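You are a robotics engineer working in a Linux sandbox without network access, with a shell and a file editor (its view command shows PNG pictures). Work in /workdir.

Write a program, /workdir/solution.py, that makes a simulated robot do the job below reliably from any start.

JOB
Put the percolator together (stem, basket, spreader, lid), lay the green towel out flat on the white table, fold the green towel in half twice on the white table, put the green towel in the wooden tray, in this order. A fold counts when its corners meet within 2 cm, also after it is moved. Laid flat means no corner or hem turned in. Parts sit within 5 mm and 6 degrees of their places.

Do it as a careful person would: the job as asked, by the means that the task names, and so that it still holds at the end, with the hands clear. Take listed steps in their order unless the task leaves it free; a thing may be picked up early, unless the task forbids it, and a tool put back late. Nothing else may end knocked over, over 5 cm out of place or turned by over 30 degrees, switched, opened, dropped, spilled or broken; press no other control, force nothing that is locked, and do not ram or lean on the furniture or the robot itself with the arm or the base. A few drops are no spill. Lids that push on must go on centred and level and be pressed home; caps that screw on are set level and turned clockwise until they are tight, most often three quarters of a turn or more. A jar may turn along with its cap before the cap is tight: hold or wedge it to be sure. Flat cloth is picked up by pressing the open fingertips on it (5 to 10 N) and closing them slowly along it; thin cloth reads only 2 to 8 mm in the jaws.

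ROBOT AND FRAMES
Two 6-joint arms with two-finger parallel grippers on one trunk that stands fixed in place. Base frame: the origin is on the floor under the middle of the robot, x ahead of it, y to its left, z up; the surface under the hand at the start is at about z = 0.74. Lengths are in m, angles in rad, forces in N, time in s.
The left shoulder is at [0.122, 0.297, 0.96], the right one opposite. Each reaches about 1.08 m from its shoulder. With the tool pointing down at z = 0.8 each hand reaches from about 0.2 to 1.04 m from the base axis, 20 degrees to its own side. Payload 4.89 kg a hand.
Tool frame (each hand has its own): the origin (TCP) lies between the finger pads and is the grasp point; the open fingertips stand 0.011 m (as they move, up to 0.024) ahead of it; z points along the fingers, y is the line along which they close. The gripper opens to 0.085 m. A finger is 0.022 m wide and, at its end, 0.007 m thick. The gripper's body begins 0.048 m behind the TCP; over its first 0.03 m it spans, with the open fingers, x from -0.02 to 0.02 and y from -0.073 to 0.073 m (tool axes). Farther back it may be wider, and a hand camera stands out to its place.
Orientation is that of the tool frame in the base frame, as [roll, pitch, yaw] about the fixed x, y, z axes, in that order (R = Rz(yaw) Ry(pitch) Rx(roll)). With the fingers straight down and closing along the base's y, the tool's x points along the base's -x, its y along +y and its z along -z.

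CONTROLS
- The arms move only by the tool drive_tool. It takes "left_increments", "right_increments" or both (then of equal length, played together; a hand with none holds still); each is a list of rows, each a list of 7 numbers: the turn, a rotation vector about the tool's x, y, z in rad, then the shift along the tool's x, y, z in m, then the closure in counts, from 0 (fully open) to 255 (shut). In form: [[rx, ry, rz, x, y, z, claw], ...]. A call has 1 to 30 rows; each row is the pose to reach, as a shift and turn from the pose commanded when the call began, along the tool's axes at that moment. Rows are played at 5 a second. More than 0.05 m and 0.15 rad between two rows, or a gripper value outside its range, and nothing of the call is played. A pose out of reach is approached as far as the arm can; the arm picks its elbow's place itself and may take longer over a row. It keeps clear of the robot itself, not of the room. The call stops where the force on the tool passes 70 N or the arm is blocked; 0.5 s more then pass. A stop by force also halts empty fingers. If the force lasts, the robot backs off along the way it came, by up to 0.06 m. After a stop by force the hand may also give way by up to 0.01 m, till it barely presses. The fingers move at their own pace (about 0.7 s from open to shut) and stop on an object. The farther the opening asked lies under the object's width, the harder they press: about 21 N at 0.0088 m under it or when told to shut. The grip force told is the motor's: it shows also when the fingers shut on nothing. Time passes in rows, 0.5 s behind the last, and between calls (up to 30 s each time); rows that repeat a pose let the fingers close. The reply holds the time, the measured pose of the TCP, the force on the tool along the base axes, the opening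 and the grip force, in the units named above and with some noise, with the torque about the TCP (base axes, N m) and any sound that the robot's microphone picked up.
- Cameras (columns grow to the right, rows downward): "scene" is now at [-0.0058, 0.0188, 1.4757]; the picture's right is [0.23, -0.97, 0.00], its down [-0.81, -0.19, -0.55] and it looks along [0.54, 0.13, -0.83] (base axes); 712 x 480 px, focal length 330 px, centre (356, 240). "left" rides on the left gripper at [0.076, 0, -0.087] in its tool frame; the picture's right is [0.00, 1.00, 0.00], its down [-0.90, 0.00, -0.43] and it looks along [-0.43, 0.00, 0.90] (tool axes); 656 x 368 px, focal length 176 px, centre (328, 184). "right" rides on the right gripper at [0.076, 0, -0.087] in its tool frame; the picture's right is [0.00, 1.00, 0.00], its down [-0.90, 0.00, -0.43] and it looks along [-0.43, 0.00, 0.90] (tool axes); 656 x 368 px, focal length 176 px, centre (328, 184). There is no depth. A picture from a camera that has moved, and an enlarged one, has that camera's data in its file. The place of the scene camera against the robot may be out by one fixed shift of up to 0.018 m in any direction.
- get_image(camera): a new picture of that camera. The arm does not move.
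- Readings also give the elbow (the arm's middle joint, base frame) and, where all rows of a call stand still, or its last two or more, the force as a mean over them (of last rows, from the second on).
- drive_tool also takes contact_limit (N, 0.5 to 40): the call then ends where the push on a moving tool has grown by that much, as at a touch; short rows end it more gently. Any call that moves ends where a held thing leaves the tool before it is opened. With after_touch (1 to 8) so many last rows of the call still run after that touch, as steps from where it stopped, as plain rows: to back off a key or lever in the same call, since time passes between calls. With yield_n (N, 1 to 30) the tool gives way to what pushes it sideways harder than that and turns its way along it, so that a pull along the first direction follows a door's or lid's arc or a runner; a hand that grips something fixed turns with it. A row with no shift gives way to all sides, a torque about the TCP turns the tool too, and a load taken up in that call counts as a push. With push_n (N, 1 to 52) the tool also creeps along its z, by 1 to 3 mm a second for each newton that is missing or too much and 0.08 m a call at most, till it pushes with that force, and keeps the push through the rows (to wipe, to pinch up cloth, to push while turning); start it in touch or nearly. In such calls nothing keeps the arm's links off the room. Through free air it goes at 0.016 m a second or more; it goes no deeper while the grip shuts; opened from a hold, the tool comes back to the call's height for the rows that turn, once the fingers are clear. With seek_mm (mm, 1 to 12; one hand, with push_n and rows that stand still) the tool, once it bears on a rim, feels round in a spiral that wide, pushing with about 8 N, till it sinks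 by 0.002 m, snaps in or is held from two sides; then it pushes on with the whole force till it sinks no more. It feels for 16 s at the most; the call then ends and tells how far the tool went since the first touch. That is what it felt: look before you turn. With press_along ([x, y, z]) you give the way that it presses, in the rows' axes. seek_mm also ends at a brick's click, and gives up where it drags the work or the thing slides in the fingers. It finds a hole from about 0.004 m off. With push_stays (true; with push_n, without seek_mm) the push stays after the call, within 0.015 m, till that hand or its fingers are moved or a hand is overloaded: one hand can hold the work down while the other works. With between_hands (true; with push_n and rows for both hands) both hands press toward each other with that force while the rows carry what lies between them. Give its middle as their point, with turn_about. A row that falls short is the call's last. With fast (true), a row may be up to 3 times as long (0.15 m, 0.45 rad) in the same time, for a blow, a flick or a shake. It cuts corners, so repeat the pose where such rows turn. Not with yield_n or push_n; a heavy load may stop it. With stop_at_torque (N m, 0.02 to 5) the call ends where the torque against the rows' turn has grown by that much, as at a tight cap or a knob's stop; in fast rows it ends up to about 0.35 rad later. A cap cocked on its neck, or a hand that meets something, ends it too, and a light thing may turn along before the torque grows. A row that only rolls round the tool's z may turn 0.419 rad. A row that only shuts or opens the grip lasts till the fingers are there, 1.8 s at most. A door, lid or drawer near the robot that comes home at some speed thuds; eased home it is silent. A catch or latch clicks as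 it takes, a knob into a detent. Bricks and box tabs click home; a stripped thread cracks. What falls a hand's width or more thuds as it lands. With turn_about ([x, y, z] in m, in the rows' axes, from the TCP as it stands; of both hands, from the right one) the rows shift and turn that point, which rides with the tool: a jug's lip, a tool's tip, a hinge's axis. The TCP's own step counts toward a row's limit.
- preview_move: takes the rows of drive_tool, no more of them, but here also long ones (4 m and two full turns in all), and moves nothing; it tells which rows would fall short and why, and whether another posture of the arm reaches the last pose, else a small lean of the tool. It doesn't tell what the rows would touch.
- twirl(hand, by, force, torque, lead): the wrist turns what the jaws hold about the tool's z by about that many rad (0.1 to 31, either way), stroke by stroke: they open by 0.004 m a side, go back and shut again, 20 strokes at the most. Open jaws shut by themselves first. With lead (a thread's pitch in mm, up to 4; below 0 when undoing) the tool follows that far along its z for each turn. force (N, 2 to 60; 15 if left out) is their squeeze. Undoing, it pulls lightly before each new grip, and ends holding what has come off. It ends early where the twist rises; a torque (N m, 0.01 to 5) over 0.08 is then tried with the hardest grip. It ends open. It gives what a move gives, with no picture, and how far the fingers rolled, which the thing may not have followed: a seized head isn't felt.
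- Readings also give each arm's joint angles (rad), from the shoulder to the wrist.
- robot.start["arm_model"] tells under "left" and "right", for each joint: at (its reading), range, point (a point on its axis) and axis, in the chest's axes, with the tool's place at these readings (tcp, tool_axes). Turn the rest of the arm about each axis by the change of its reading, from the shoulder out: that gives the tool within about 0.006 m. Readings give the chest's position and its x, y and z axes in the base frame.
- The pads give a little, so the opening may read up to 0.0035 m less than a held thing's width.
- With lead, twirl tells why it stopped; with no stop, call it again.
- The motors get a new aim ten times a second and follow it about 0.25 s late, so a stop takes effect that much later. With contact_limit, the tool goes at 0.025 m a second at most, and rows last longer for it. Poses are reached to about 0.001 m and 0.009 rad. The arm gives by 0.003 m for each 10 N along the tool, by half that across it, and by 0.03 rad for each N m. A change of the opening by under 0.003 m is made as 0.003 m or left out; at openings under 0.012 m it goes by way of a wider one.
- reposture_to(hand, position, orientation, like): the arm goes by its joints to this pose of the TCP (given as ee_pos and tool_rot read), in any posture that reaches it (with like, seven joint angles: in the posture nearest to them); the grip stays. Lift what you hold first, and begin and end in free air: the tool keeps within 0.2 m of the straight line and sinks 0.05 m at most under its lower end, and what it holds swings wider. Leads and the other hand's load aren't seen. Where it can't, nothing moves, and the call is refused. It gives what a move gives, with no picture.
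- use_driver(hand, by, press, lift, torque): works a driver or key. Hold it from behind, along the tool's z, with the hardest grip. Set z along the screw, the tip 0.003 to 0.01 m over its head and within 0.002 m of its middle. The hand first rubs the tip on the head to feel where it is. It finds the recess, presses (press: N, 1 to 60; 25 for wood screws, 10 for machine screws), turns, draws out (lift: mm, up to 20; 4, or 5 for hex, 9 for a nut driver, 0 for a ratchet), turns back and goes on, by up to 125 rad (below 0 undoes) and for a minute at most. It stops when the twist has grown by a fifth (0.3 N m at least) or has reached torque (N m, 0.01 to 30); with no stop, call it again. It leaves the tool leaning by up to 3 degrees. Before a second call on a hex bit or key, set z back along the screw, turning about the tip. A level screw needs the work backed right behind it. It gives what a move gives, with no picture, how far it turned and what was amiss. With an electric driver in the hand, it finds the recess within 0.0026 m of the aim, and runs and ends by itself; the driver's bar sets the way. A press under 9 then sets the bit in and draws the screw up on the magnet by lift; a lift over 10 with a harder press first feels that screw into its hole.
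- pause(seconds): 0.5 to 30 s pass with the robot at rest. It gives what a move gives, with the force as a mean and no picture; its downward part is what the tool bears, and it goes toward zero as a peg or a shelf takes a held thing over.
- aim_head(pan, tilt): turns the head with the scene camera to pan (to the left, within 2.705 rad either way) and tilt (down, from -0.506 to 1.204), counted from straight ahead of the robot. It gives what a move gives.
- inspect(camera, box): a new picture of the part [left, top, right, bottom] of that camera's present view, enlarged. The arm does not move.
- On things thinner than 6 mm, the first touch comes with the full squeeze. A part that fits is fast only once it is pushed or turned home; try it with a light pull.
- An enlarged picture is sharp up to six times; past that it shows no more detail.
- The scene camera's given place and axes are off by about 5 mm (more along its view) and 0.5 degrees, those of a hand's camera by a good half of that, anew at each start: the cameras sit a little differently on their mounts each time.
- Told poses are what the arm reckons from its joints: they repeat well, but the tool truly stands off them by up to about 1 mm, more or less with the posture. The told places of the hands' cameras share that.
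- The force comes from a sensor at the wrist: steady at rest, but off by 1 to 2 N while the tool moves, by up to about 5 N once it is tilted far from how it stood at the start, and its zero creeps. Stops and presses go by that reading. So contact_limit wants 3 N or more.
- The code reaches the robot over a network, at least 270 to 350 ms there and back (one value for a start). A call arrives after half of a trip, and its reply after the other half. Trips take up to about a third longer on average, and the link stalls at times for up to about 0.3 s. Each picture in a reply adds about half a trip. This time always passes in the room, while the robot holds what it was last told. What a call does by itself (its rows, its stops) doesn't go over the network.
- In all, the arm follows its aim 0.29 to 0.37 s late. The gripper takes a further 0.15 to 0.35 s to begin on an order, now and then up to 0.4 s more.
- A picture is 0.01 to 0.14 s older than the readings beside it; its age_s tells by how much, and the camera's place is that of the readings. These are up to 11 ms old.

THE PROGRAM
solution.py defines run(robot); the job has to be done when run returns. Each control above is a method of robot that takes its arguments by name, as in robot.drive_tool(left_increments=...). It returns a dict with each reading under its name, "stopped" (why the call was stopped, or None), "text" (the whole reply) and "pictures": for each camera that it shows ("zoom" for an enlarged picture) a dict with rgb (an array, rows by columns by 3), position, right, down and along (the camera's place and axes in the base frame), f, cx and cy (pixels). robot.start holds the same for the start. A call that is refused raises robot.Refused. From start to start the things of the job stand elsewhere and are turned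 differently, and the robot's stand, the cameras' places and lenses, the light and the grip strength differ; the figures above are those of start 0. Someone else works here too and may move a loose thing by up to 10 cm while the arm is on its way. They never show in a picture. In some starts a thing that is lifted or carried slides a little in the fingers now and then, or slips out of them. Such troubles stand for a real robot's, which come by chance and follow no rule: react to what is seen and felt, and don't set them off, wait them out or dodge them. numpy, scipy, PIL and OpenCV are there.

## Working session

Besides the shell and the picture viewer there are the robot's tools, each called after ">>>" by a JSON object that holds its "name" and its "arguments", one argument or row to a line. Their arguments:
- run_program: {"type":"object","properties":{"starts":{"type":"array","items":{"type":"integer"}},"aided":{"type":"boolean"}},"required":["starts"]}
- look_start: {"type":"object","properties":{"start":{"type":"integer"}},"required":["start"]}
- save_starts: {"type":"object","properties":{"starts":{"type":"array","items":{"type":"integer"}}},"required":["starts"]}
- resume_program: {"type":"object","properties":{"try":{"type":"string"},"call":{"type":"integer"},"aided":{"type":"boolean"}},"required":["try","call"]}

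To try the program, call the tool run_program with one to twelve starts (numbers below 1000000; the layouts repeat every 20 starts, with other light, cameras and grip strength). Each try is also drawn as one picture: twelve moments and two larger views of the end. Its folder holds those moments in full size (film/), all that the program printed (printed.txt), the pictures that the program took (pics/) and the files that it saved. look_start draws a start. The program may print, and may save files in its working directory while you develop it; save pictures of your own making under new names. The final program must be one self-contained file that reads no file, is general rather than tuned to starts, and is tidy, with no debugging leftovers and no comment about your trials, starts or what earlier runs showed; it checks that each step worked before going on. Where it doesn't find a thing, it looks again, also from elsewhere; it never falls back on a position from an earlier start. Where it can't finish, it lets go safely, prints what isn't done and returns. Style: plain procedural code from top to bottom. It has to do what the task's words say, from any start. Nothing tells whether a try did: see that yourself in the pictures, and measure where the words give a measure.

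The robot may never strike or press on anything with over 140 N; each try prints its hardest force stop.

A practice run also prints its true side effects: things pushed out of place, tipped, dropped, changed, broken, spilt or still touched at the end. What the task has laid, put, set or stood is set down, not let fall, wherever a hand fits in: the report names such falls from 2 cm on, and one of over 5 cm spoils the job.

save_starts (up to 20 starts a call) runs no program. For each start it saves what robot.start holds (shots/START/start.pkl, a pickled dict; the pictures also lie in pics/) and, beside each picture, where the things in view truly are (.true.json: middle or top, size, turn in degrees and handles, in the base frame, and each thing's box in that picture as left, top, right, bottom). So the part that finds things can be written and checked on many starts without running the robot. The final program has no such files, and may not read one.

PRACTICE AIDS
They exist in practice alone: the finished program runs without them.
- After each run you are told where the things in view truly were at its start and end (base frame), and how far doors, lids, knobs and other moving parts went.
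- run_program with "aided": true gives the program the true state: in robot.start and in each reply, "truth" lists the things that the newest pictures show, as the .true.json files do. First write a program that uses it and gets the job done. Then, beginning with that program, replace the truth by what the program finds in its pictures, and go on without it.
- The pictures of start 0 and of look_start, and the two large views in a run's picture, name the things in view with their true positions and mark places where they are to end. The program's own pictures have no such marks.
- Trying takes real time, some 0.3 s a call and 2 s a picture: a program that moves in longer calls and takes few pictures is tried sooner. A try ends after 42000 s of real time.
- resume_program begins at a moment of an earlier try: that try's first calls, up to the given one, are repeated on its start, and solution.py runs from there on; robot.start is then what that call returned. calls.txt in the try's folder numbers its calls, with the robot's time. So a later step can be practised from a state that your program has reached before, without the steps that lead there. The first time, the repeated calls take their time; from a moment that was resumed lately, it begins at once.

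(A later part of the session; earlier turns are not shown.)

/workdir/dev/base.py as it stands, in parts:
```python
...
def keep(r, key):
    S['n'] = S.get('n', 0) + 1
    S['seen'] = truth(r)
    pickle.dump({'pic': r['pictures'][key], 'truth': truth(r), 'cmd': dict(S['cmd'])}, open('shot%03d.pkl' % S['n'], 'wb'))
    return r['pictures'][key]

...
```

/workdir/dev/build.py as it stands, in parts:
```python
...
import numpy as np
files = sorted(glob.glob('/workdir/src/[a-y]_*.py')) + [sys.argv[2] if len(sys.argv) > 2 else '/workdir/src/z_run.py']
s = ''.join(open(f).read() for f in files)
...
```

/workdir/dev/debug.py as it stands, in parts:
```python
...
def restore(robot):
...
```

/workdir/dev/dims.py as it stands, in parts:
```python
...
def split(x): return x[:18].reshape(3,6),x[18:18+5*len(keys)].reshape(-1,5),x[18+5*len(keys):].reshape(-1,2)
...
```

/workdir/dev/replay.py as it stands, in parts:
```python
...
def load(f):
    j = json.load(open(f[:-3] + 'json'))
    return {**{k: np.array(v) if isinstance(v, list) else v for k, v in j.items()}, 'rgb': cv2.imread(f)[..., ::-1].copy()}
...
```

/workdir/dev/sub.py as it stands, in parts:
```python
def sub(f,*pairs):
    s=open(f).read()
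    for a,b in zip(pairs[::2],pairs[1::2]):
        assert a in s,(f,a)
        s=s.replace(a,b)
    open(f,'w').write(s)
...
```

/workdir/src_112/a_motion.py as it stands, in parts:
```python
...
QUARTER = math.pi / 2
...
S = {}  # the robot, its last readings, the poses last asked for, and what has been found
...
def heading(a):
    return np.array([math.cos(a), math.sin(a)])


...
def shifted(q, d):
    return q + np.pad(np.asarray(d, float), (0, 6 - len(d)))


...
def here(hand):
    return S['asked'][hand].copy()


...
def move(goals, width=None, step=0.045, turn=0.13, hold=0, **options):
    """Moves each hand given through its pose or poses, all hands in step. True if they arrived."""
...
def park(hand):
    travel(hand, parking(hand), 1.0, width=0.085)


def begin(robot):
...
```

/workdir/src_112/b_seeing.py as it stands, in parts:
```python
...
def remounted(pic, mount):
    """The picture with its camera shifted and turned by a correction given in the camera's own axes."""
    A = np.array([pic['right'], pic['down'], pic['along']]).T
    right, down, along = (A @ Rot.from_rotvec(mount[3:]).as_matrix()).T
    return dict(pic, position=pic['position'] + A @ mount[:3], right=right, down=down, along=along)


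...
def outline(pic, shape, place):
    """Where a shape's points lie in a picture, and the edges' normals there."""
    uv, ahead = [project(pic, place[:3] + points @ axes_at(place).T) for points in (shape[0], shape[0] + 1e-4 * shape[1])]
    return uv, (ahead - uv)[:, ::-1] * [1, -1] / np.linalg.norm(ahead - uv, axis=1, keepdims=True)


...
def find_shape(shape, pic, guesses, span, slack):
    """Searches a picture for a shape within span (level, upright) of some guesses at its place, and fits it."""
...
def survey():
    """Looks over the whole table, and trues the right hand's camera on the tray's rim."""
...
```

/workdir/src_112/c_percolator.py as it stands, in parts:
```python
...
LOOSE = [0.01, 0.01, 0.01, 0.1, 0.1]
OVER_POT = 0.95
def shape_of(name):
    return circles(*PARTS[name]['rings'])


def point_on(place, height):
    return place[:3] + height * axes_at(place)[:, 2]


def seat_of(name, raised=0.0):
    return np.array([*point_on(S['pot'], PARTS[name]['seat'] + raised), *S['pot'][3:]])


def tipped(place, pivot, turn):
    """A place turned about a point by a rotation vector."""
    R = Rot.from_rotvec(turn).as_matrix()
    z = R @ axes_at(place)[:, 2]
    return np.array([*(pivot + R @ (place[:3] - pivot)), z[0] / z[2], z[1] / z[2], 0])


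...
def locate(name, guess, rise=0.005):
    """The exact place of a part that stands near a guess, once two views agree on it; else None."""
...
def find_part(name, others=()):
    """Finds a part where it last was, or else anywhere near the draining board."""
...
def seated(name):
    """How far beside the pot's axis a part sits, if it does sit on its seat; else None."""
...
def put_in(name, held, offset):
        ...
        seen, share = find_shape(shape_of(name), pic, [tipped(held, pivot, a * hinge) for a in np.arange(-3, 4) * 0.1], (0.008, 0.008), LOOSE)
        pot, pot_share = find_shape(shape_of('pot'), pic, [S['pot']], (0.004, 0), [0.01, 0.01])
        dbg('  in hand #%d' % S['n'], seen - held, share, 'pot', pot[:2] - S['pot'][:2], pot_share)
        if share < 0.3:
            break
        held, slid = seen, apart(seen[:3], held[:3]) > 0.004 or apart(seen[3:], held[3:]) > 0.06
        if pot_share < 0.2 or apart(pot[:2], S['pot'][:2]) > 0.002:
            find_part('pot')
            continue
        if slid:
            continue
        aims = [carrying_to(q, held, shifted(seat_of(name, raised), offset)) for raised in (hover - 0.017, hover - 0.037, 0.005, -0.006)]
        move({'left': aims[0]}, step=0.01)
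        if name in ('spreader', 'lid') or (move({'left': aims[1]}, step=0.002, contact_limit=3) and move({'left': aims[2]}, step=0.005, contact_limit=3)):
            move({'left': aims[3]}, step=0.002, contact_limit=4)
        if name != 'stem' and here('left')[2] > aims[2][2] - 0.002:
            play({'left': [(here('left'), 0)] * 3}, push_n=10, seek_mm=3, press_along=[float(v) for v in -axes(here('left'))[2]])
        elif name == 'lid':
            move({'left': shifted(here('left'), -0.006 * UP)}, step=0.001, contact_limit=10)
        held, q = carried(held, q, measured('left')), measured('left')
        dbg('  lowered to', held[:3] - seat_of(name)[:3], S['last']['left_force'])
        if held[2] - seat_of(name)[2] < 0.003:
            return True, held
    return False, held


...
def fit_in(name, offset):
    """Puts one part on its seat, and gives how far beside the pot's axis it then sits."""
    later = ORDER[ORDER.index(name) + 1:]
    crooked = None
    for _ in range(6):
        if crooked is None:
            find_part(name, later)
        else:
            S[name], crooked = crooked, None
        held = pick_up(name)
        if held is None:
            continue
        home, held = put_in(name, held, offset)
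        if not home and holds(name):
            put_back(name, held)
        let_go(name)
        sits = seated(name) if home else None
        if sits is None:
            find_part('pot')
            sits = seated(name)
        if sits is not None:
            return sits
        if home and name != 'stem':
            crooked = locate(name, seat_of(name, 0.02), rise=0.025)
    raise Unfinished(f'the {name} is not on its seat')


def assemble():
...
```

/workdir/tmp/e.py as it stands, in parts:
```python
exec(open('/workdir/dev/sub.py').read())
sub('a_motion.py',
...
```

View /workdir/tmp/a.png

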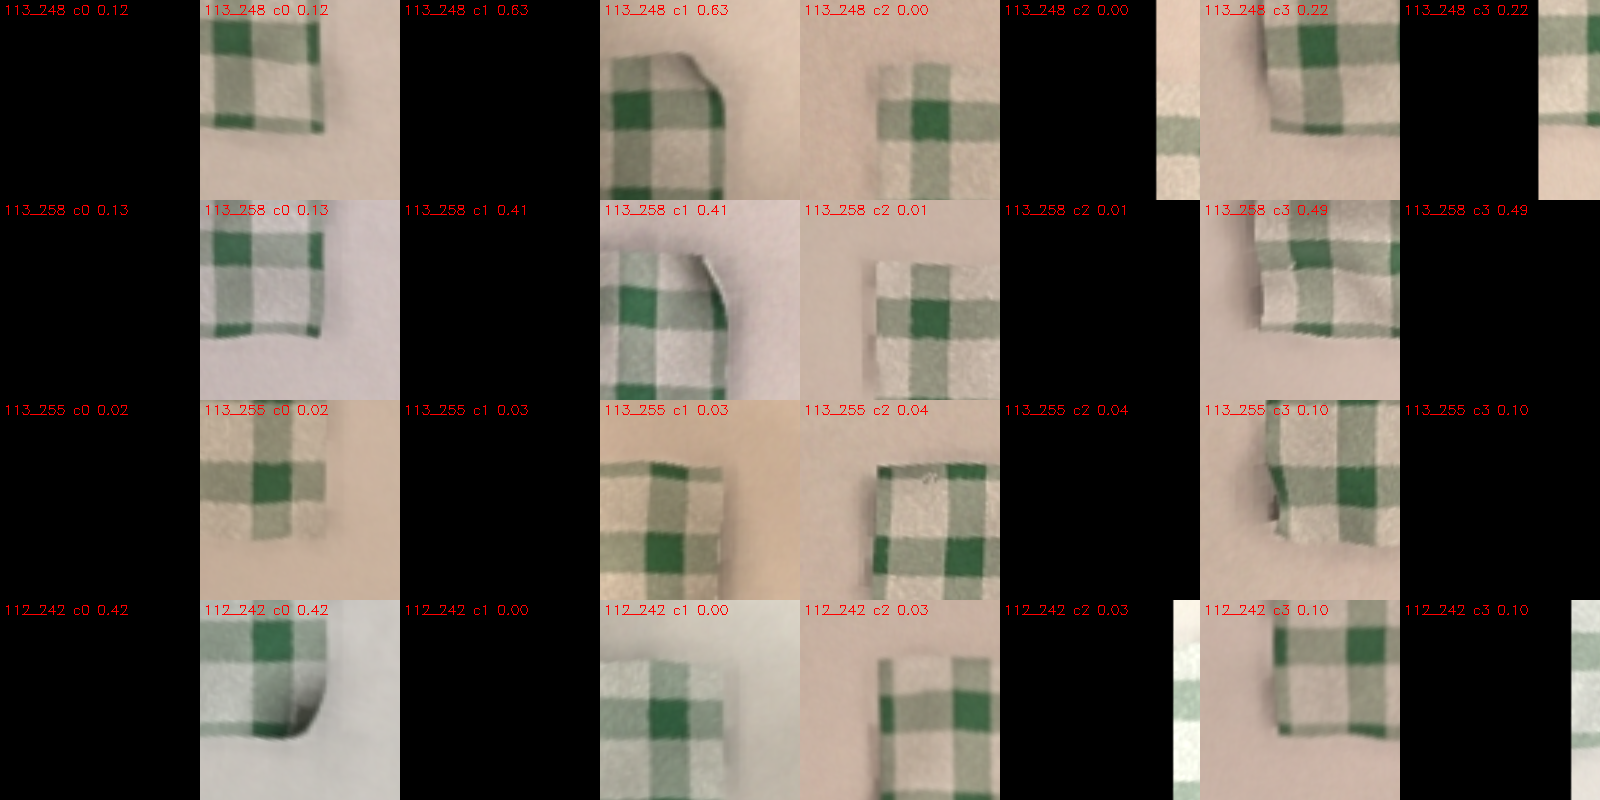

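```bash
cd /workdir && python3 - <<'EOF'
exec(open('/workdir/dev/sub.py').read())
import os; os.chdir('/workdir/src')
sub('c_percolator.py', """        if sits is None:
            find_part('pot')
            sits = seated(name)
        if sits is not None:
            return sits
        if home and name != 'stem':
            crooked = locate(name, seat_of(name, 0.02), rise=0.025)
""", """        if sits is None and name != 'stem' and (home or name == 'lid'):
            crooked = locate(name, seat_of(name, 0.02), rise=0.025)
        if sits is None and (crooked is None or name != 'lid'):
            find_part('pot')
            sits = seated(name)
        if sits is not None:
            return sits
""")
EOF
cat > dev/r12.py <<'EOF'

def run(robot):
    begin(robot)
    survey()
    park('right')
    assemble()
    print('assembled')
EOF
python3 dev/build.py dev dev/r12.py
```

```text
2084 lines
UNDEFINED S0 in restore
unused: ['lay_flat', 'first_fold', 'second_fold', 'put_away']
```

>>> {"name": "run_program", "arguments": {
  "starts": [252],
  "aided": true
}}

```text
start 252: the program ran to its end; ended at 253 s after 117 calls; force stops 0; side effects: none; picture: runs/114_start252/film.png
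truly, at the start (base frame, m): pump stem middle [0.611, 0.521, 0.811], turned 158.0 degrees; coffee basket middle [0.482, 0.582, 0.767], turned 80.0 degrees; spreader disc middle [0.314, 0.514, 0.757], turned -69.0 degrees; percolator lid middle [0.376, 0.305, 0.765], turned -97.0 degrees; green towel middle [0.541, 0.155, 0.757], its own corners [[0.517, 0.282, 0.741], [0.453, 0.184, 0.741], [0.621, 0.094, 0.741], [0.587, 0.273, 0.741]], 31% lying open; white table top [0.675, 0.045, 0.74], turned -90.0 degrees; linen tray top [0.484, -0.352, 0.745], turned -97.0 degrees; percolator pot middle [0.545, 0.385, 0.814], turned -90.0 degrees; draining board middle [0.475, 0.445, 0.744], turned -90.0 degrees; wooden tray middle [0.484, -0.352, 0.754], turned -97.0 degrees
truly, at the end (base frame, m): pump stem middle [0.535, 0.382, 0.815], turned 175.0 degrees; coffee basket middle [0.535, 0.382, 0.833], turned 76.0 degrees; spreader disc middle [0.535, 0.381, 0.861], turned -76.0 degrees; percolator lid middle [0.534, 0.383, 0.89], turned -96.0 degrees; green towel middle [0.541, 0.155, 0.757], its own corners [[0.517, 0.282, 0.741], [0.453, 0.184, 0.741], [0.621, 0.094, 0.741], [0.587, 0.273, 0.741]], 31% lying open; white table top [0.675, 0.045, 0.74], turned -90.0 degrees; linen tray top [0.484, -0.352, 0.745], turned -97.0 degrees; percolator pot middle [0.545, 0.384, 0.814], turned -91.0 degrees; draining board middle [0.475, 0.445, 0.744], turned -90.0 degrees; wooden tray middle [0.484, -0.352, 0.754], turned -97.0 degrees
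assembled
```

```bash
cd /workdir; tail -32 runs/114_start252/log.txt | cut -c1-220; grep -c . runs/113_start252/calls.txt; sed -n 95,120p runs/113_start252/calls.txt | tr '\n' ';'; cat runs/113_start252/pics/159_zoom.json; ls runs/113_start252 runs/114_start252 | grep -v shot
```

```text
 58  116/106   seen basket #23 [ 0.4816  0.5789  0.747  -0.0057  0.1781] 0.865 err [-0.5  0.4 -0.3] tilt 10.1/11
 60  120/109   seen basket #24 [0.4816 0.5789 0.7476 0.0002 0.1872] 0.792 err [-0.4  0.5  0.2] tilt 10.6/11
 60  120/109   grip basket -1.571 0.350 0.352 0.022
 62  124/113   before the grip basket #25 [ 0.4817  0.5785  0.7473 -0.0028  0.1827] 0.850 err [-0.3  0.1 -0. ] tilt 10.4/11
 68  136/126   in hand #26 [ 0.0004 -0.0001  0.0003  0.0026  0.0023  0.    ] 0.623 pot [ 0.0008 -0.    ] 0.500
 72  146/138   stopped: stopped in row 5 (left hand): the force on the tool changed by as much as was asked; the commanded pose now lies on the row's line, as far along as th (0.006 0.003 (-0.500 0.700 0.400))
 72  146/138   lowered to [-0.0003 -0.0002  0.0002] (-0.500 0.700 0.400)
 77  153/146   seated basket #27 [ 0.5316  0.3842  0.8121  0.0076 -0.0043] 0.763 err [-0.2  0.1 -0.9] tilt 0.5/0
 77  153/146     offset [-0.0018 -0.0004 -0.0009] hub 0.580 pot [-0.0012 -0.001 ] 0.920
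 77  153/146 DONE basket
 79  156/149   seen spreader #28 [0.3132 0.5141 0.7487 0.0004 0.0046] 0.911 err [-0.8  0.1 -0.3] tilt 0.3/0
 81  159/151   seen spreader #29 [0.3133 0.5145 0.7489 0.0043 0.0036] 0.970 err [-0.7  0.5 -0.1] tilt 0.3/0
 81  159/151   grip spreader 0.262 0.100 0.185 0.021
 83  165/156   before the grip spreader #30 [0.3141 0.5144 0.7488 0.     0.    ] 0.607 err [ 0.1  0.4 -0.2] tilt 0.0/0
 89  178/170   in hand #31 [-0.0003  0.001   0.0005  0.0049  0.0098  0.    ] 0.615 pot [-0.0014 -0.0009] 0.553
 91  183/177   stopped: stopped in row 9 (left hand): the force on the tool changed by as much as was asked; the commanded pose now lies on the row's line, as far along as th (0.027 0.002 (0.600 0.400 -0.400))
 92  202/250   lowered to [-0.0007 -0.0039 -0.0005] (2.000 3.100 8.200)
 97  212/262   seated spreader #32 [0.534  0.3817 0.8525 0.0149 0.0079] 0.793 err [ 0.1  0.8 -0.5] tilt 1.0/0
 97  212/262     offset [ 0.0006 -0.0026 -0.0005] hub 0.588 pot [-0.0013 -0.0013] 0.883
 97  212/262 DONE spreader
 99  214/264   seen lid #33 [ 0.3758  0.3079  0.7475  0.0005 -0.1523] 0.910 err [-0.2  0.2  0.8] tilt 8.7/9
101  218/267   seen lid #34 [ 0.3761  0.3082  0.7476 -0.0026 -0.1543] 0.903 err [0.1 0.3 0.9] tilt 8.8/9
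101  218/268   grip lid -1.571 0.000 0.000 0.077
103  222/271   before the grip lid #35 [ 0.3759  0.3079  0.7475 -0.0011 -0.1533] 0.813 err [-0.1  0.1  0.8] tilt 8.7/9
109  233/285   in hand #36 [-0.0006 -0.0002  0.0004 -0.0003 -0.0004  0.    ] 0.619 pot [-0.0011 -0.0013] 0.436
111  238/291   stopped: stopped in row 7 (left hand): the force on the tool changed by as much as was asked; the commanded pose now lies on the row's line, as far along as th (0.014 0.002 (-0.300 -0.200 0.300))
112  245/311   stopped: stopped in row 3 (left hand): it sank and bears again, or is held from two sides; the commanded pose is now the measured one (0.008 0.007 (-0.200 1.200 2.200))
112  245/311   lowered to [-0.001  -0.0022  0.0004] (-0.200 1.200 2.200)
117  252/319   seated lid #37 [ 0.5338  0.3836  0.8725 -0.0032 -0.0002] 0.948 err [-0.3  0.6  1. ] tilt 0.2/0
117  252/319     offset [-0.0009 -0.002   0.0005] hub 0.889 pot [ 0.0001 -0.0012] 0.181
117  252/319 DONE lid
117  252/319 real time 319
210
95 188.2 s drive_tool;96 190.2 s drive_tool;97 196.4 s drive_tool;98 196.7 s inspect;99 199.6 s drive_tool;100 199.9 s inspect;101 202.3 s drive_tool;102 202.7 s inspect;103 208.4 s drive_tool;104 208.8 s inspect;105 210.9 s drive_tool;106 213.2 s drive_tool;107 215.4 s drive_tool;108 216.7 s drive_tool;109 220.7 s drive_tool;110 221.0 s inspect;111 223.2 s drive_tool;112 225.7 s drive_tool;113 245.1 s drive_tool;114 247.2 s drive_tool;115 248.6 s drive_tool;116 250.4 s drive_tool;117 254.7 s drive_tool;118 255.1 s inspect;119 257.4 s drive_tool;120 257.7 s inspect;{"position": [0.5345, 0.4458, 1.0378], "right": [0.9999, 0.0125, 0.0056], "down": [0.0089, -0.9004, 0.4349], "along": [0.0105, -0.4348, -0.9005], "f": 407.2, "cx": 334.9, "cy": 224.5, "age_s": 0.102}runs/113_start252:
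calls.txt
film
film.png
pics
printed.txt
solution.py

runs/114_start252:
calls.txt
film
film.png
log.txt
pics
printed.txt
solution.py
```

```bash
cd /workdir && cat > tmp/t13.py <<'EOF'
import sys
exec(open('/workdir/dev/replay.py').read().split("if __name__")[0])
sh=pickle.load(open('/workdir/runs/114_start252/shot036.pkl','rb')); S.update(sh['S']); print(S['pot'], S['mount']['left'], sh['asked']['left'], sh['truth']['percolator lid'])
def L(n): return remounted(load('/workdir/runs/113_start252/pics/%d_zoom.png'%n),S['mount']['left'])
def draw(pic,items):
    im=np.ascontiguousarray(np.clip(pic['rgb']*1.8,0,255).astype(np.uint8)); im=cv2.resize(im,None,fx=1.2,fy=1.2)
    for nm,pl,c in items:
        for u in outline(pic,shape_of(nm),pl)[0]: cv2.circle(im,tuple(int(v*1.2) for v in u),1,c,-1)
    return im
ims=[]
p=L(145); print('pot after spreader',find_shape(shape_of('pot'),p,[S['pot']],(0.004,0),[0.01,0.01]))
print('spreader',find_shape(shape_of('spreader'),p,[seat_of('spreader')],(0.004,0.003),[0.003]*3+[0.03]*2))
for n in (147,150,152):
    print(n,find_shape(shape_of('lid'),L(n),[np.array([0.376,0.308,0.7475,0,-0.153,0])],(0.01,0.005),LOOSE))
hover=0.13+0.025-0.123
held=shifted(seat_of('lid',hover),0.015*heading(-QUARTER)); print('held',held)
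for tag,pic in (('114',sh['pic']),(159,L(159)),(161,L(161))):
    pivot,hinge=point_on(held,0.03),np.array([1.,0,0])
    seen,share=find_shape(shape_of('lid'),pic,[tipped(held,pivot,a*hinge) for a in np.arange(-3,4)*0.1],(0.008,0.008),LOOSE)
    pot,ps=find_shape(shape_of('pot'),pic,[S['pot']],(0.004,0),[0.01,0.01])
    print(tag,pic['position'],pic['along'],'seen-held',seen-held,share,'pot',pot[:2]-S['pot'][:2],ps)
    ims.append(draw(pic,[('lid',seen,(255,0,0)),('pot',pot,(0,255,0))]))
for n in (171,173):
    pic=L(n); g=seat_of('lid',0.02); c=point_on(g,0.008)
    pl,s=find_shape(shape_of('lid'),pic,[g]+[tipped(g,c,0.17*np.append(heading(k*QUARTER),0)) for k in range(4)],(0.022,0.025),LOOSE); print(n,pl-seat_of('lid'),s)
ims.append(draw(pic,[('lid',pl,(255,0,0))]))
cv2.imwrite('/workdir/tmp/a.png',np.vstack([np.hstack(ims[:2]),np.hstack(ims[2:])])[...,::-1])
EOF
python3 tmp/t13.py
```

```text
[ 0.5347  0.3856  0.749   0.      0.     -0.    ] [-0.0024  0.0015  0.0004  0.0015 -0.0046  0.0004] [ 0.5343  0.3705  0.9511 -1.5676 -0.001   0.0008] {'name': 'percolator lid', 'centre': [0.534, 0.37, 0.922], 'size': [0.103, 0.103, 0.037], 'yaw': -97.0, 'tilt': 0, 'foot_top_z': [0.904, 0.941]}
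pot after spreader (array([0.5337, 0.3851, 0.749 , 0.    , 0.    , 0.    ]), 0.8723404255319149)
spreader (array([0.5327, 0.387 , 0.8521, 0.0174, 0.0093, 0.    ]), 0.9111111111111111)
147 (array([ 0.376 ,  0.3078,  0.7477, -0.0007, -0.1523,  0.    ]), 0.917910447761194)
150 (array([ 0.3761,  0.3084,  0.7476, -0.0023, -0.1532,  0.    ]), 0.8805970149253731)
152 (array([ 0.3758,  0.3078,  0.7478, -0.0004, -0.1541,  0.    ]), 0.8283582089552238)
held [0.5347 0.3706 0.904  0.     0.     0.    ]
114 [0.5328 0.4451 1.039 ] [-0.0058 -0.4275 -0.904 ] seen-held [-0.0006 -0.0003  0.0005 -0.0007 -0.0026  0.    ] 0.6268656716417911 pot [-0.0011 -0.0013] 0.43617021276595747
159 [0.5322 0.4442 1.038 ] [ 0.0058 -0.4335 -0.9012] seen-held [ 0.0006 -0.0016 -0.0042 -0.005   0.0178  0.    ] 0.6716417910447762 pot [-0.0008 -0.0005] 0.4308510638297872
161 [0.5317 0.4437 1.0428] [ 0.005  -0.4197 -0.9076] seen-held [-0.      0.0001 -0.0004 -0.0057  0.0008  0.    ] 0.6940298507462687 pot [-0.001  -0.0002] 0.44148936170212766
171 [-0.0012 -0.0046  0.0058 -0.0104  0.1247  0.    ] 0.8059701492537313
173 [-0.0008 -0.0045  0.0059 -0.0129  0.1239  0.    ] 0.8432835820895522
```

View /workdir/tmp/a.png

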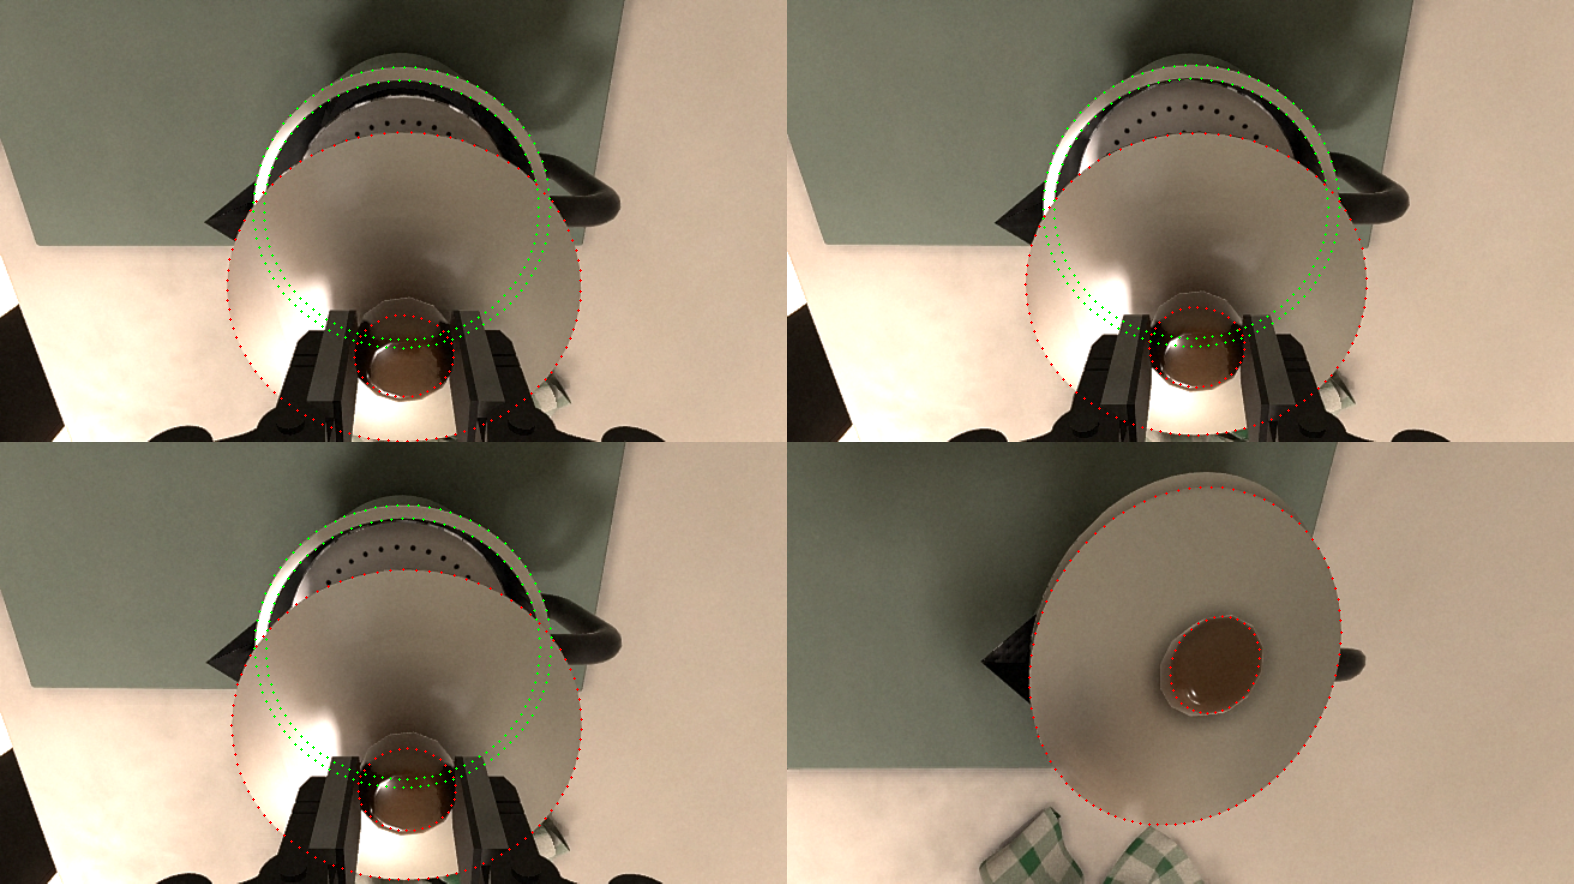

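```bash
cd /workdir && cat > tmp/t14.py <<'EOF'
import glob,re,numpy as np
np.set_printoptions(precision=1,suppress=True,linewidth=200)
def vec(s): return np.array([float(x) for x in s.split()])
rows={}
for f in sorted(glob.glob('runs/09[0-9]_*/log.txt')+glob.glob('runs/1[01][0-9]_*/log.txt')):
    name=None; cur=None
    for l in open(f):
        m=re.search(r'before the grip (\w+)',l)
        if m: name=m[1]
        m=re.match(r'\s*(\d+)\s+(\d+)/.*in hand #\d+ \[(.*?)\] (\S+) pot \[(.*?)\] (\S+)',l)
        if m: cur=dict(f=f[5:-8],call=int(m[1]),t=int(m[2]),pot=vec(m[5])*1000,seen=vec(m[3]))
        m=re.match(r'\s*(\d+)\s+(\d+)/.*lowered to \[(.*?)\]',l)
        if m and cur: cur.update(calls=int(m[1])-cur['call'],dt=int(m[2])-cur['t'],low=vec(m[3])*1000); rows.setdefault(name,[]).append(cur)
        m=re.search(r'offset \[(.*?)\] hub \S+ pot \[(.*?)\]',l)
        if m and cur and 'off' not in cur: cur.update(off=vec(m[1])*1000,pot2=vec(m[2])*1000)
for n,r in rows.items():
    dt=np.array([x['dt'] for x in r]); p=np.array([x['pot'] for x in r]); print(n,len(r),'dt hist',np.histogram(dt,[0,7,9,11,14,18,40])[0],'pot mean',p.mean(0),'sd',p.std(0),'calls',np.bincount([x['calls'] for x in r]))
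    p2=np.array([x['pot2'] for x in r if 'pot2' in x]); print('   pot2',p2.mean(0),p2.std(0))
    o=np.array([np.linalg.norm(x['off'][:2]) for x in r if 'off' in x]); print('   off pct',np.percentile(o,[50,90,100]))
for n in ('spreader','lid'):
    print(n)
    for x in sorted(rows[n],key=lambda x:-np.linalg.norm(x['pot']))[:14]+[None]+sorted(rows[n],key=lambda x:-x['dt'])[:12]:
        print('  ',x and (x['f'],x['pot'],x['dt'],x['low'],x.get('off'),x.get('pot2')).__repr__().replace('array',''))
EOF
python3 tmp/t14.py
```

```text
stem 48 dt hist [ 0  0  0 47  1  0] pot mean [ 0.1 -0.1] sd [0.2 0.2] calls [ 0  0  0  0 48]
   pot2 [0.2 0. ] [0.3 0.2]
   off pct [0.9 1.5 2.5]
basket 48 dt hist [ 0  0 29 19  0  0] pot mean [ 0.3 -0. ] sd [0.3 0.2] calls [ 0  0  0  0 48]
   pot2 [ 0.  -0.1] [0.6 0.3]
   off pct [1.5 2.2 3. ]
spreader 49 dt hist [ 0 36  0  1  0 12] pot mean [ 0.2 -0.1] sd [0.4 0.2] calls [ 0  0 36 13]
   pot2 [-0.2 -0.1] [0.8 0.5]
   off pct [1.8 2.6 2.7]
lid 48 dt hist [ 0 30  4 10  3  1] pot mean [ 0.1 -0.3] sd [0.6 0.4] calls [ 0  0  0 48]
   pot2 [0.3 0.4] [1.3 1.4]
   off pct [0.7 3.  4.1]
spreader
   ('114_start252', ([-1.4, -0.9]), 24, ([-0.7, -3.9, -0.5]), ([ 0.6, -2.6, -0.5]), ([-1.3, -1.3]))
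   ('105_start232', ([ 1.2, -0.3]), 8, ([-1.5, -2. ,  1.1]), ([-1.4, -1.2, -0.5]), ([ 1.3, -0.8]))
   ('098_start172', ([-1. , -0.7]), 7, ([-0.9, -1.6,  0.3]), ([ 0. , -1.4, -0.2]), ([-1.2, -0.9]))
   ('097_start154', ([1.1, 0.2]), 7, ([-1. ,  0.4,  0.9]), ([-1.5, -0.1,  0.4]), ([0.8, 0.3]))
   ('105_start231', ([1., 0.]), 7, ([-1. , -1. ,  0.6]), ([-1.9, -0.7, -0.6]), ([0.6, 0. ]))
   ('097_start143', ([ 0.7, -0.1]), 7, ([-1.9, -0.5,  1. ]), ([-2.5, -0.6, -0.3]), ([ 0.8, -0. ]))
   ('097_start148', ([0.5, 0.4]), 24, ([-0.2,  1.2,  0.2]), ([ 1.2,  1.9, -0.4]), ([-1.3, -1.2]))
   ('098_start171', ([0.6, 0.2]), 24, ([ 1.4,  0.6, -1.1]), ([ 1.5, -0.6, -0.7]), ([-0.6,  0.3]))
   ('098_start176', ([0.6, 0.2]), 7, ([-0.6, -0.9,  0.6]), ([-0.8, -0.5, -0.6]), ([ 0.2, -0.1]))
   ('098_start167', ([ 0.6, -0.1]), 7, ([-0.2, -1.3,  0.7]), ([-0.2, -1.9, -0.1]), ([ 0.4, -0. ]))
   ('098_start169', ([0.6, 0.1]), 7, ([-1. , -0.6,  0.2]), ([-1.6, -1.2, -0.6]), ([0.3, 0.3]))
   ('097_start145', ([0.6, 0. ]), 7, ([-1. , -1. ,  0.4]), ([-1.4, -1.4, -0.5]), ([0.2, 0.1]))
   ('105_start220', ([ 0.5, -0.3]), 24, ([ 2.1, -1.7, -0.4]), ([ 2.5, -0.7,  0.1]), ([-1.2, -1.2]))
   ('098_start166', ([ 0.5, -0.1]), 7, ([-0.1, -0.4,  0.2]), ([-1.6, -0.6, -1. ]), ([ 0.1, -0.1]))
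   None
   ('098_start160', ([0., 0.]), 25, ([-0.8,  0.4, -0.9]), ([-0.5,  1.2, -1. ]), ([ 0.1, -1.3]))
   ('099_start194', ([ 0.4, -0.1]), 25, ([-0.6, -2.9, -0.5]), ([-0.5, -2.6, -0.2]), ([-0.3, -0.1]))
   ('099_start198', ([0.3, 0. ]), 25, ([-0.5,  0.8, -1.1]), ([ 1.8,  0.5, -0.6]), ([-3. ,  0.6]))
   ('097_start148', ([0.5, 0.4]), 24, ([-0.2,  1.2,  0.2]), ([ 1.2,  1.9, -0.4]), ([-1.3, -1.2]))
   ('097_start149', ([ 0.2, -0.2]), 24, ([-2.5, -2.6, -3.2]), ([-1.8, -2. , -0.8]), ([-0.4, -0.3]))
   ('098_start164', ([0.4, 0.3]), 24, ([-6. ,  0.6, -3.2]), ([1.2, 2.1, 0. ]), ([-2.9,  1. ]))
   ('098_start171', ([0.6, 0.2]), 24, ([ 1.4,  0.6, -1.1]), ([ 1.5, -0.6, -0.7]), ([-0.6,  0.3]))
   ('099_start180', ([0.3, 0.1]), 24, ([-0.7,  1.2, -0.3]), ([ 0.1,  1.8, -0.6]), ([-1.1, -1.3]))
   ('105_start220', ([ 0.5, -0.3]), 24, ([ 2.1, -1.7, -0.4]), ([ 2.5, -0.7,  0.1]), ([-1.2, -1.2]))
   ('105_start228', ([0.4, 0.3]), 24, ([-0.1,  1. , -1.1]), ([ 1.2,  0.4, -0.7]), ([-1.1,  0. ]))
   ('105_start236', ([ 0.3, -0.1]), 24, ([-1.3,  1.3, -1.2]), ([-1.3,  1.8, -0. ]), ([0.2, 0.1]))
   ('114_start252', ([-1.4, -0.9]), 24, ([-0.7, -3.9, -0.5]), ([ 0.6, -2.6, -0.5]), ([-1.3, -1.3]))
lid
   ('097_start148', ([-1.1, -1.6]), 16, ([-1.6, -2.4, -0.2]), ([-1.3, -2.5,  0.5]), ([-0.3, -1.6]))
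   ('099_start180', ([-1.2, -1.3]), 13, ([-0.1, -3.5,  0.7]), ([-0.1, -3.4,  1. ]), ([ 1.1, -2.8]))
   ('105_start220', ([-1. , -1.4]), 10, ([-0.3, -1.1,  0.4]), ([-0.6, -1.1,  0.4]), ([-1.4, -2.6]))
   ('114_start252', ([-1.1, -1.3]), 12, ([-1. , -2.2,  0.4]), ([-0.9, -2. ,  0.5]), ([ 0.1, -1.2]))
   ('105_start232', ([ 1.3, -0.8]), 15, ([2.5, 1. , 0.3]), ([2.4, 2. , 0.8]), ([3.5, 2.5]))
   ('097_start154', ([ 1.4, -0.1]), 17, ([-0.7,  3.6, -0.2]), ([-0.9,  4. ,  1.6]), ([-2.4,  2.5]))
   ('098_start160', ([-0. , -1.3]), 13, ([-0. , -1.9, -0.9]), ([ 0.2, -2.5,  0.5]), ([ 1.2, -1.6]))
   ('105_start228', ([-1.2,  0.1]), 11, ([-1.6, -1.1, -0.7]), ([-1.3, -0.9,  0.8]), ([-0.1, -0.9]))
   ('098_start172', ([-0.9, -0.7]), 13, ([-0.1, -3.2, -0.5]), ([-0.3, -2.7,  1. ]), ([ 0.1, -1.2]))
   ('105_start231', ([1. , 0.3]), 10, ([-0.4, -0.9,  1.1]), ([-1.2, -0.7,  0.6]), ([-0.1, -0.2]))
   ('097_start143', ([ 0.8, -0. ]), 12, ([-1.6,  1.6, -0.1]), ([-1.2,  1.2,  0.9]), ([-2.5,  2.8]))
   ('097_start149', ([-0.5, -0.4]), 11, ([-0.1, -1.8, -0.6]), ([-0.3, -1.4,  0.4]), ([-0.6,  0. ]))
   ('098_start176', ([ 0.6, -0.2]), 12, ([2.7, 1.8, 0.4]), ([2.3, 2.6, 0.5]), ([2.3, 1.1]))
   ('098_start167', ([0.5, 0.1]), 7, ([-0.3,  0.2,  1.3]), ([-0.1, -0.2,  1. ]), ([0.4, 1.2]))
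   None
   ('099_start181', ([ 0.2, -0.2]), 23, ([ 0.3, -1.3, -0.7]), ([ 0.3, -0.9,  1. ]), ([1.1, 0.2]))
   ('097_start154', ([ 1.4, -0.1]), 17, ([-0.7,  3.6, -0.2]), ([-0.9,  4. ,  1.6]), ([-2.4,  2.5]))
   ('097_start148', ([-1.1, -1.6]), 16, ([-1.6, -2.4, -0.2]), ([-1.3, -2.5,  0.5]), ([-0.3, -1.6]))
   ('105_start232', ([ 1.3, -0.8]), 15, ([2.5, 1. , 0.3]), ([2.4, 2. , 0.8]), ([3.5, 2.5]))
   ('098_start160', ([-0. , -1.3]), 13, ([-0. , -1.9, -0.9]), ([ 0.2, -2.5,  0.5]), ([ 1.2, -1.6]))
   ('098_start172', ([-0.9, -0.7]), 13, ([-0.1, -3.2, -0.5]), ([-0.3, -2.7,  1. ]), ([ 0.1, -1.2]))
   ('099_start180', ([-1.2, -1.3]), 13, ([-0.1, -3.5,  0.7]), ([-0.1, -3.4,  1. ]), ([ 1.1, -2.8]))
   ('097_start143', ([ 0.8, -0. ]), 12, ([-1.6,  1.6, -0.1]), ([-1.2,  1.2,  0.9]), ([-2.5,  2.8]))
   ('098_start176', ([ 0.6, -0.2]), 12, ([2.7, 1.8, 0.4]), ([2.3, 2.6, 0.5]), ([2.3, 1.1]))
   ('105_start223', ([ 0.5, -0. ]), 12, ([ 1.3, -1.3,  0.8]), ([ 1.7, -1.1,  0.8]), ([ 1.1, -2.8]))
   ('114_start252', ([-1.1, -1.3]), 12, ([-1. , -2.2,  0.4]), ([-0.9, -2. ,  0.5]), ([ 0.1, -1.2]))
   ('097_start141', ([ 0. , -0.1]), 11, ([ 0.4, -0.8, -0.4]), ([ 0.9, -0.6,  0.4]), ([1.5, 0.6]))
```

```bash
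cd /workdir && python3 - <<'EOF'
exec(open('/workdir/dev/sub.py').read())
import os; os.chdir('/workdir/src')
sub('c_percolator.py', """            continue
        if slid:
            continue
""", """            continue
        S['pot'] = pot
        if slid:
            continue
""", """            move({'left': aims[3]}, step=0.002, contact_limit=4)
        if name != 'stem' and here""", """            move({'left': aims[3]}, step=0.002, contact_limit=4)
        if name == 'spreader' and here('left')[2] > aims[2][2] - 0.002:
            move({'left': aims[3]}, step=0.001, contact_limit=4)
        if name != 'stem' and here""")
EOF
cat > dev/r12.py <<'EOF'

def run(robot):
    if robot.start['clock'] > 1:
        restore(robot); S['assembled'] = False; S['over'] = OVER_POT
        g = globals(); keep = dict(g)
        def first(k, result):
            def f(*a):
                g[k] = keep[k]; return result
            g[k] = f
        S['lid'] = np.array([0.376, 0.308, 0.7475, 0, -0.153, 0])
        first('find_part', None); first('pick_up', seat_of('lid')); first('put_in', (True, seat_of('lid')))
        print('sits', fit_in('lid', np.zeros(3)))
        return
    begin(robot)
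    survey()
    park('right')
    assemble()
    print('assembled')
EOF
python3 dev/build.py dev dev/r12.py runs/114_start252/shot036.pkl
```

```text
2104 lines
unused: ['lay_flat', 'first_fold', 'second_fold', 'put_away']
```

>>> {"name": "resume_program", "arguments": {
  "try": "113_start252",
  "call": 135,
  "aided": true
}}

```text
start 252: the program ran to its end; ended at 361 s after 38 calls; force stops 0; side effects: none; picture: runs/115_start252/film.png
truly, at the start (base frame, m): pump stem middle [0.611, 0.521, 0.811], turned 158.0 degrees; coffee basket middle [0.482, 0.582, 0.767], turned 80.0 degrees; spreader disc middle [0.314, 0.514, 0.757], turned -69.0 degrees; percolator lid middle [0.376, 0.305, 0.765], turned -97.0 degrees; green towel middle [0.541, 0.155, 0.757], its own corners [[0.517, 0.282, 0.741], [0.453, 0.184, 0.741], [0.621, 0.094, 0.741], [0.587, 0.273, 0.741]], 31% lying open; white table top [0.675, 0.045, 0.74], turned -90.0 degrees; linen tray top [0.484, -0.352, 0.745], turned -97.0 degrees; percolator pot middle [0.545, 0.385, 0.814], turned -90.0 degrees; draining board middle [0.475, 0.445, 0.744], turned -90.0 degrees; wooden tray middle [0.484, -0.352, 0.754], turned -97.0 degrees
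truly, at the end (base frame, m): percolator lid middle [0.533, 0.386, 0.89], turned -95.0 degrees; green towel middle [0.541, 0.155, 0.757], its own corners [[0.517, 0.282, 0.741], [0.453, 0.184, 0.741], [0.621, 0.094, 0.741], [0.587, 0.273, 0.741]], 31% lying open; white table top [0.675, 0.045, 0.74], turned -90.0 degrees; linen tray top [0.484, -0.352, 0.745], turned -97.0 degrees; percolator pot middle [0.544, 0.386, 0.814], turned -91.0 degrees; draining board middle [0.475, 0.445, 0.744], turned -90.0 degrees; wooden tray middle [0.484, -0.352, 0.754], turned -97.0 degrees
sits [-0.0002 -0.0002  0.    ]
```

```bash
cd /workdir && cut -c1-200 runs/115_start252/log.txt
```

```text
  8  312/358   seated lid #1 [ 0.5328  0.3852  0.8726 -0.0327  0.0186] 0.403 err [-1.8  2.5 -4.9] tilt 2.2/7
  8  312/358     offset [-0.0019 -0.0005  0.0006] hub 0.500 pot [-0.0001 -0.0024] 0.170
 10  314/361   seated lid #2 [0.5328 0.3839 0.8778 0.0144 0.0482] 0.403 err [-1.   1.8  0.3] tilt 2.9/7
 10  314/361     offset [-0.0019 -0.0018  0.0058] hub 0.639 pot [-0.002   0.0009] 0.229
 12  317/364   seen lid #3 [ 0.5332  0.3816  0.8782 -0.0116  0.1208] 0.821 err [-1.   0.8  0.6] tilt 6.9/7
 14  320/367   seen lid #4 [ 0.5337  0.382   0.8779 -0.0124  0.1191] 0.851 err [-0.5  1.2  0.3] tilt 6.8/7
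 14  320/368   grip lid -1.571 0.000 0.000 0.106
 16  324/370   before the grip lid #5 [ 0.5336  0.3815  0.8781 -0.012   0.12  ] 0.806 err [-0.6  0.7  0.4] tilt 6.9/7
 22  334/384   in hand #6 [-0.0004 -0.0004  0.0004 -0.0001 -0.0018  0.    ] 0.642 pot [-0.002   0.0008] 0.436
 24  337/388   seen pot #7 [0.5324 0.3862 0.7487 0.0006 0.001 ] 0.878 err [-0.   0.2 -0.3] tilt 0.1/0
 26  340/392   seen pot #8 [ 0.5328  0.3866  0.7491 -0.0004  0.0019] 0.894 err [0.3 0.7 0.1] tilt 0.1/0
 28  343/396   in hand #9 [ 0.0003 -0.0001 -0.0062 -0.0007  0.0039  0.    ] 0.694 pot [ 0.0003 -0.0003] 0.426
 30  346/400   in hand #10 [-0.0003  0.0003  0.0001 -0.0006 -0.0007  0.    ] 0.724 pot [-0.0002  0.0003] 0.436
 32  351/407   stopped: stopped in row 10 (left hand): the force on the tool changed by as much as was asked; the commanded pose now lies on the row's line, as far along as t (0.007 0.016 (-0.500 0.20
 33  353/413   stopped: stopped in row 6 (left hand): the force on the tool changed by as much as was asked; the commanded pose now lies on the row's line, as far along as th (0.006 0.015 (-0.600 0.10
 33  353/413   lowered to [ 0.0001 -0.0002  0.0007] (-0.600 0.100 0.100)
 38  360/420   seated lid #11 [ 0.5325  0.3863  0.8724 -0.0034 -0.0005] 0.955 err [-0.5  0.3  0.9] tilt 0.2/0
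 38  360/420     offset [-0.0002 -0.0002  0.0005] hub 0.833 pot [-0.0003  0.0013] 0.207
 38  360/420 real time 421
```

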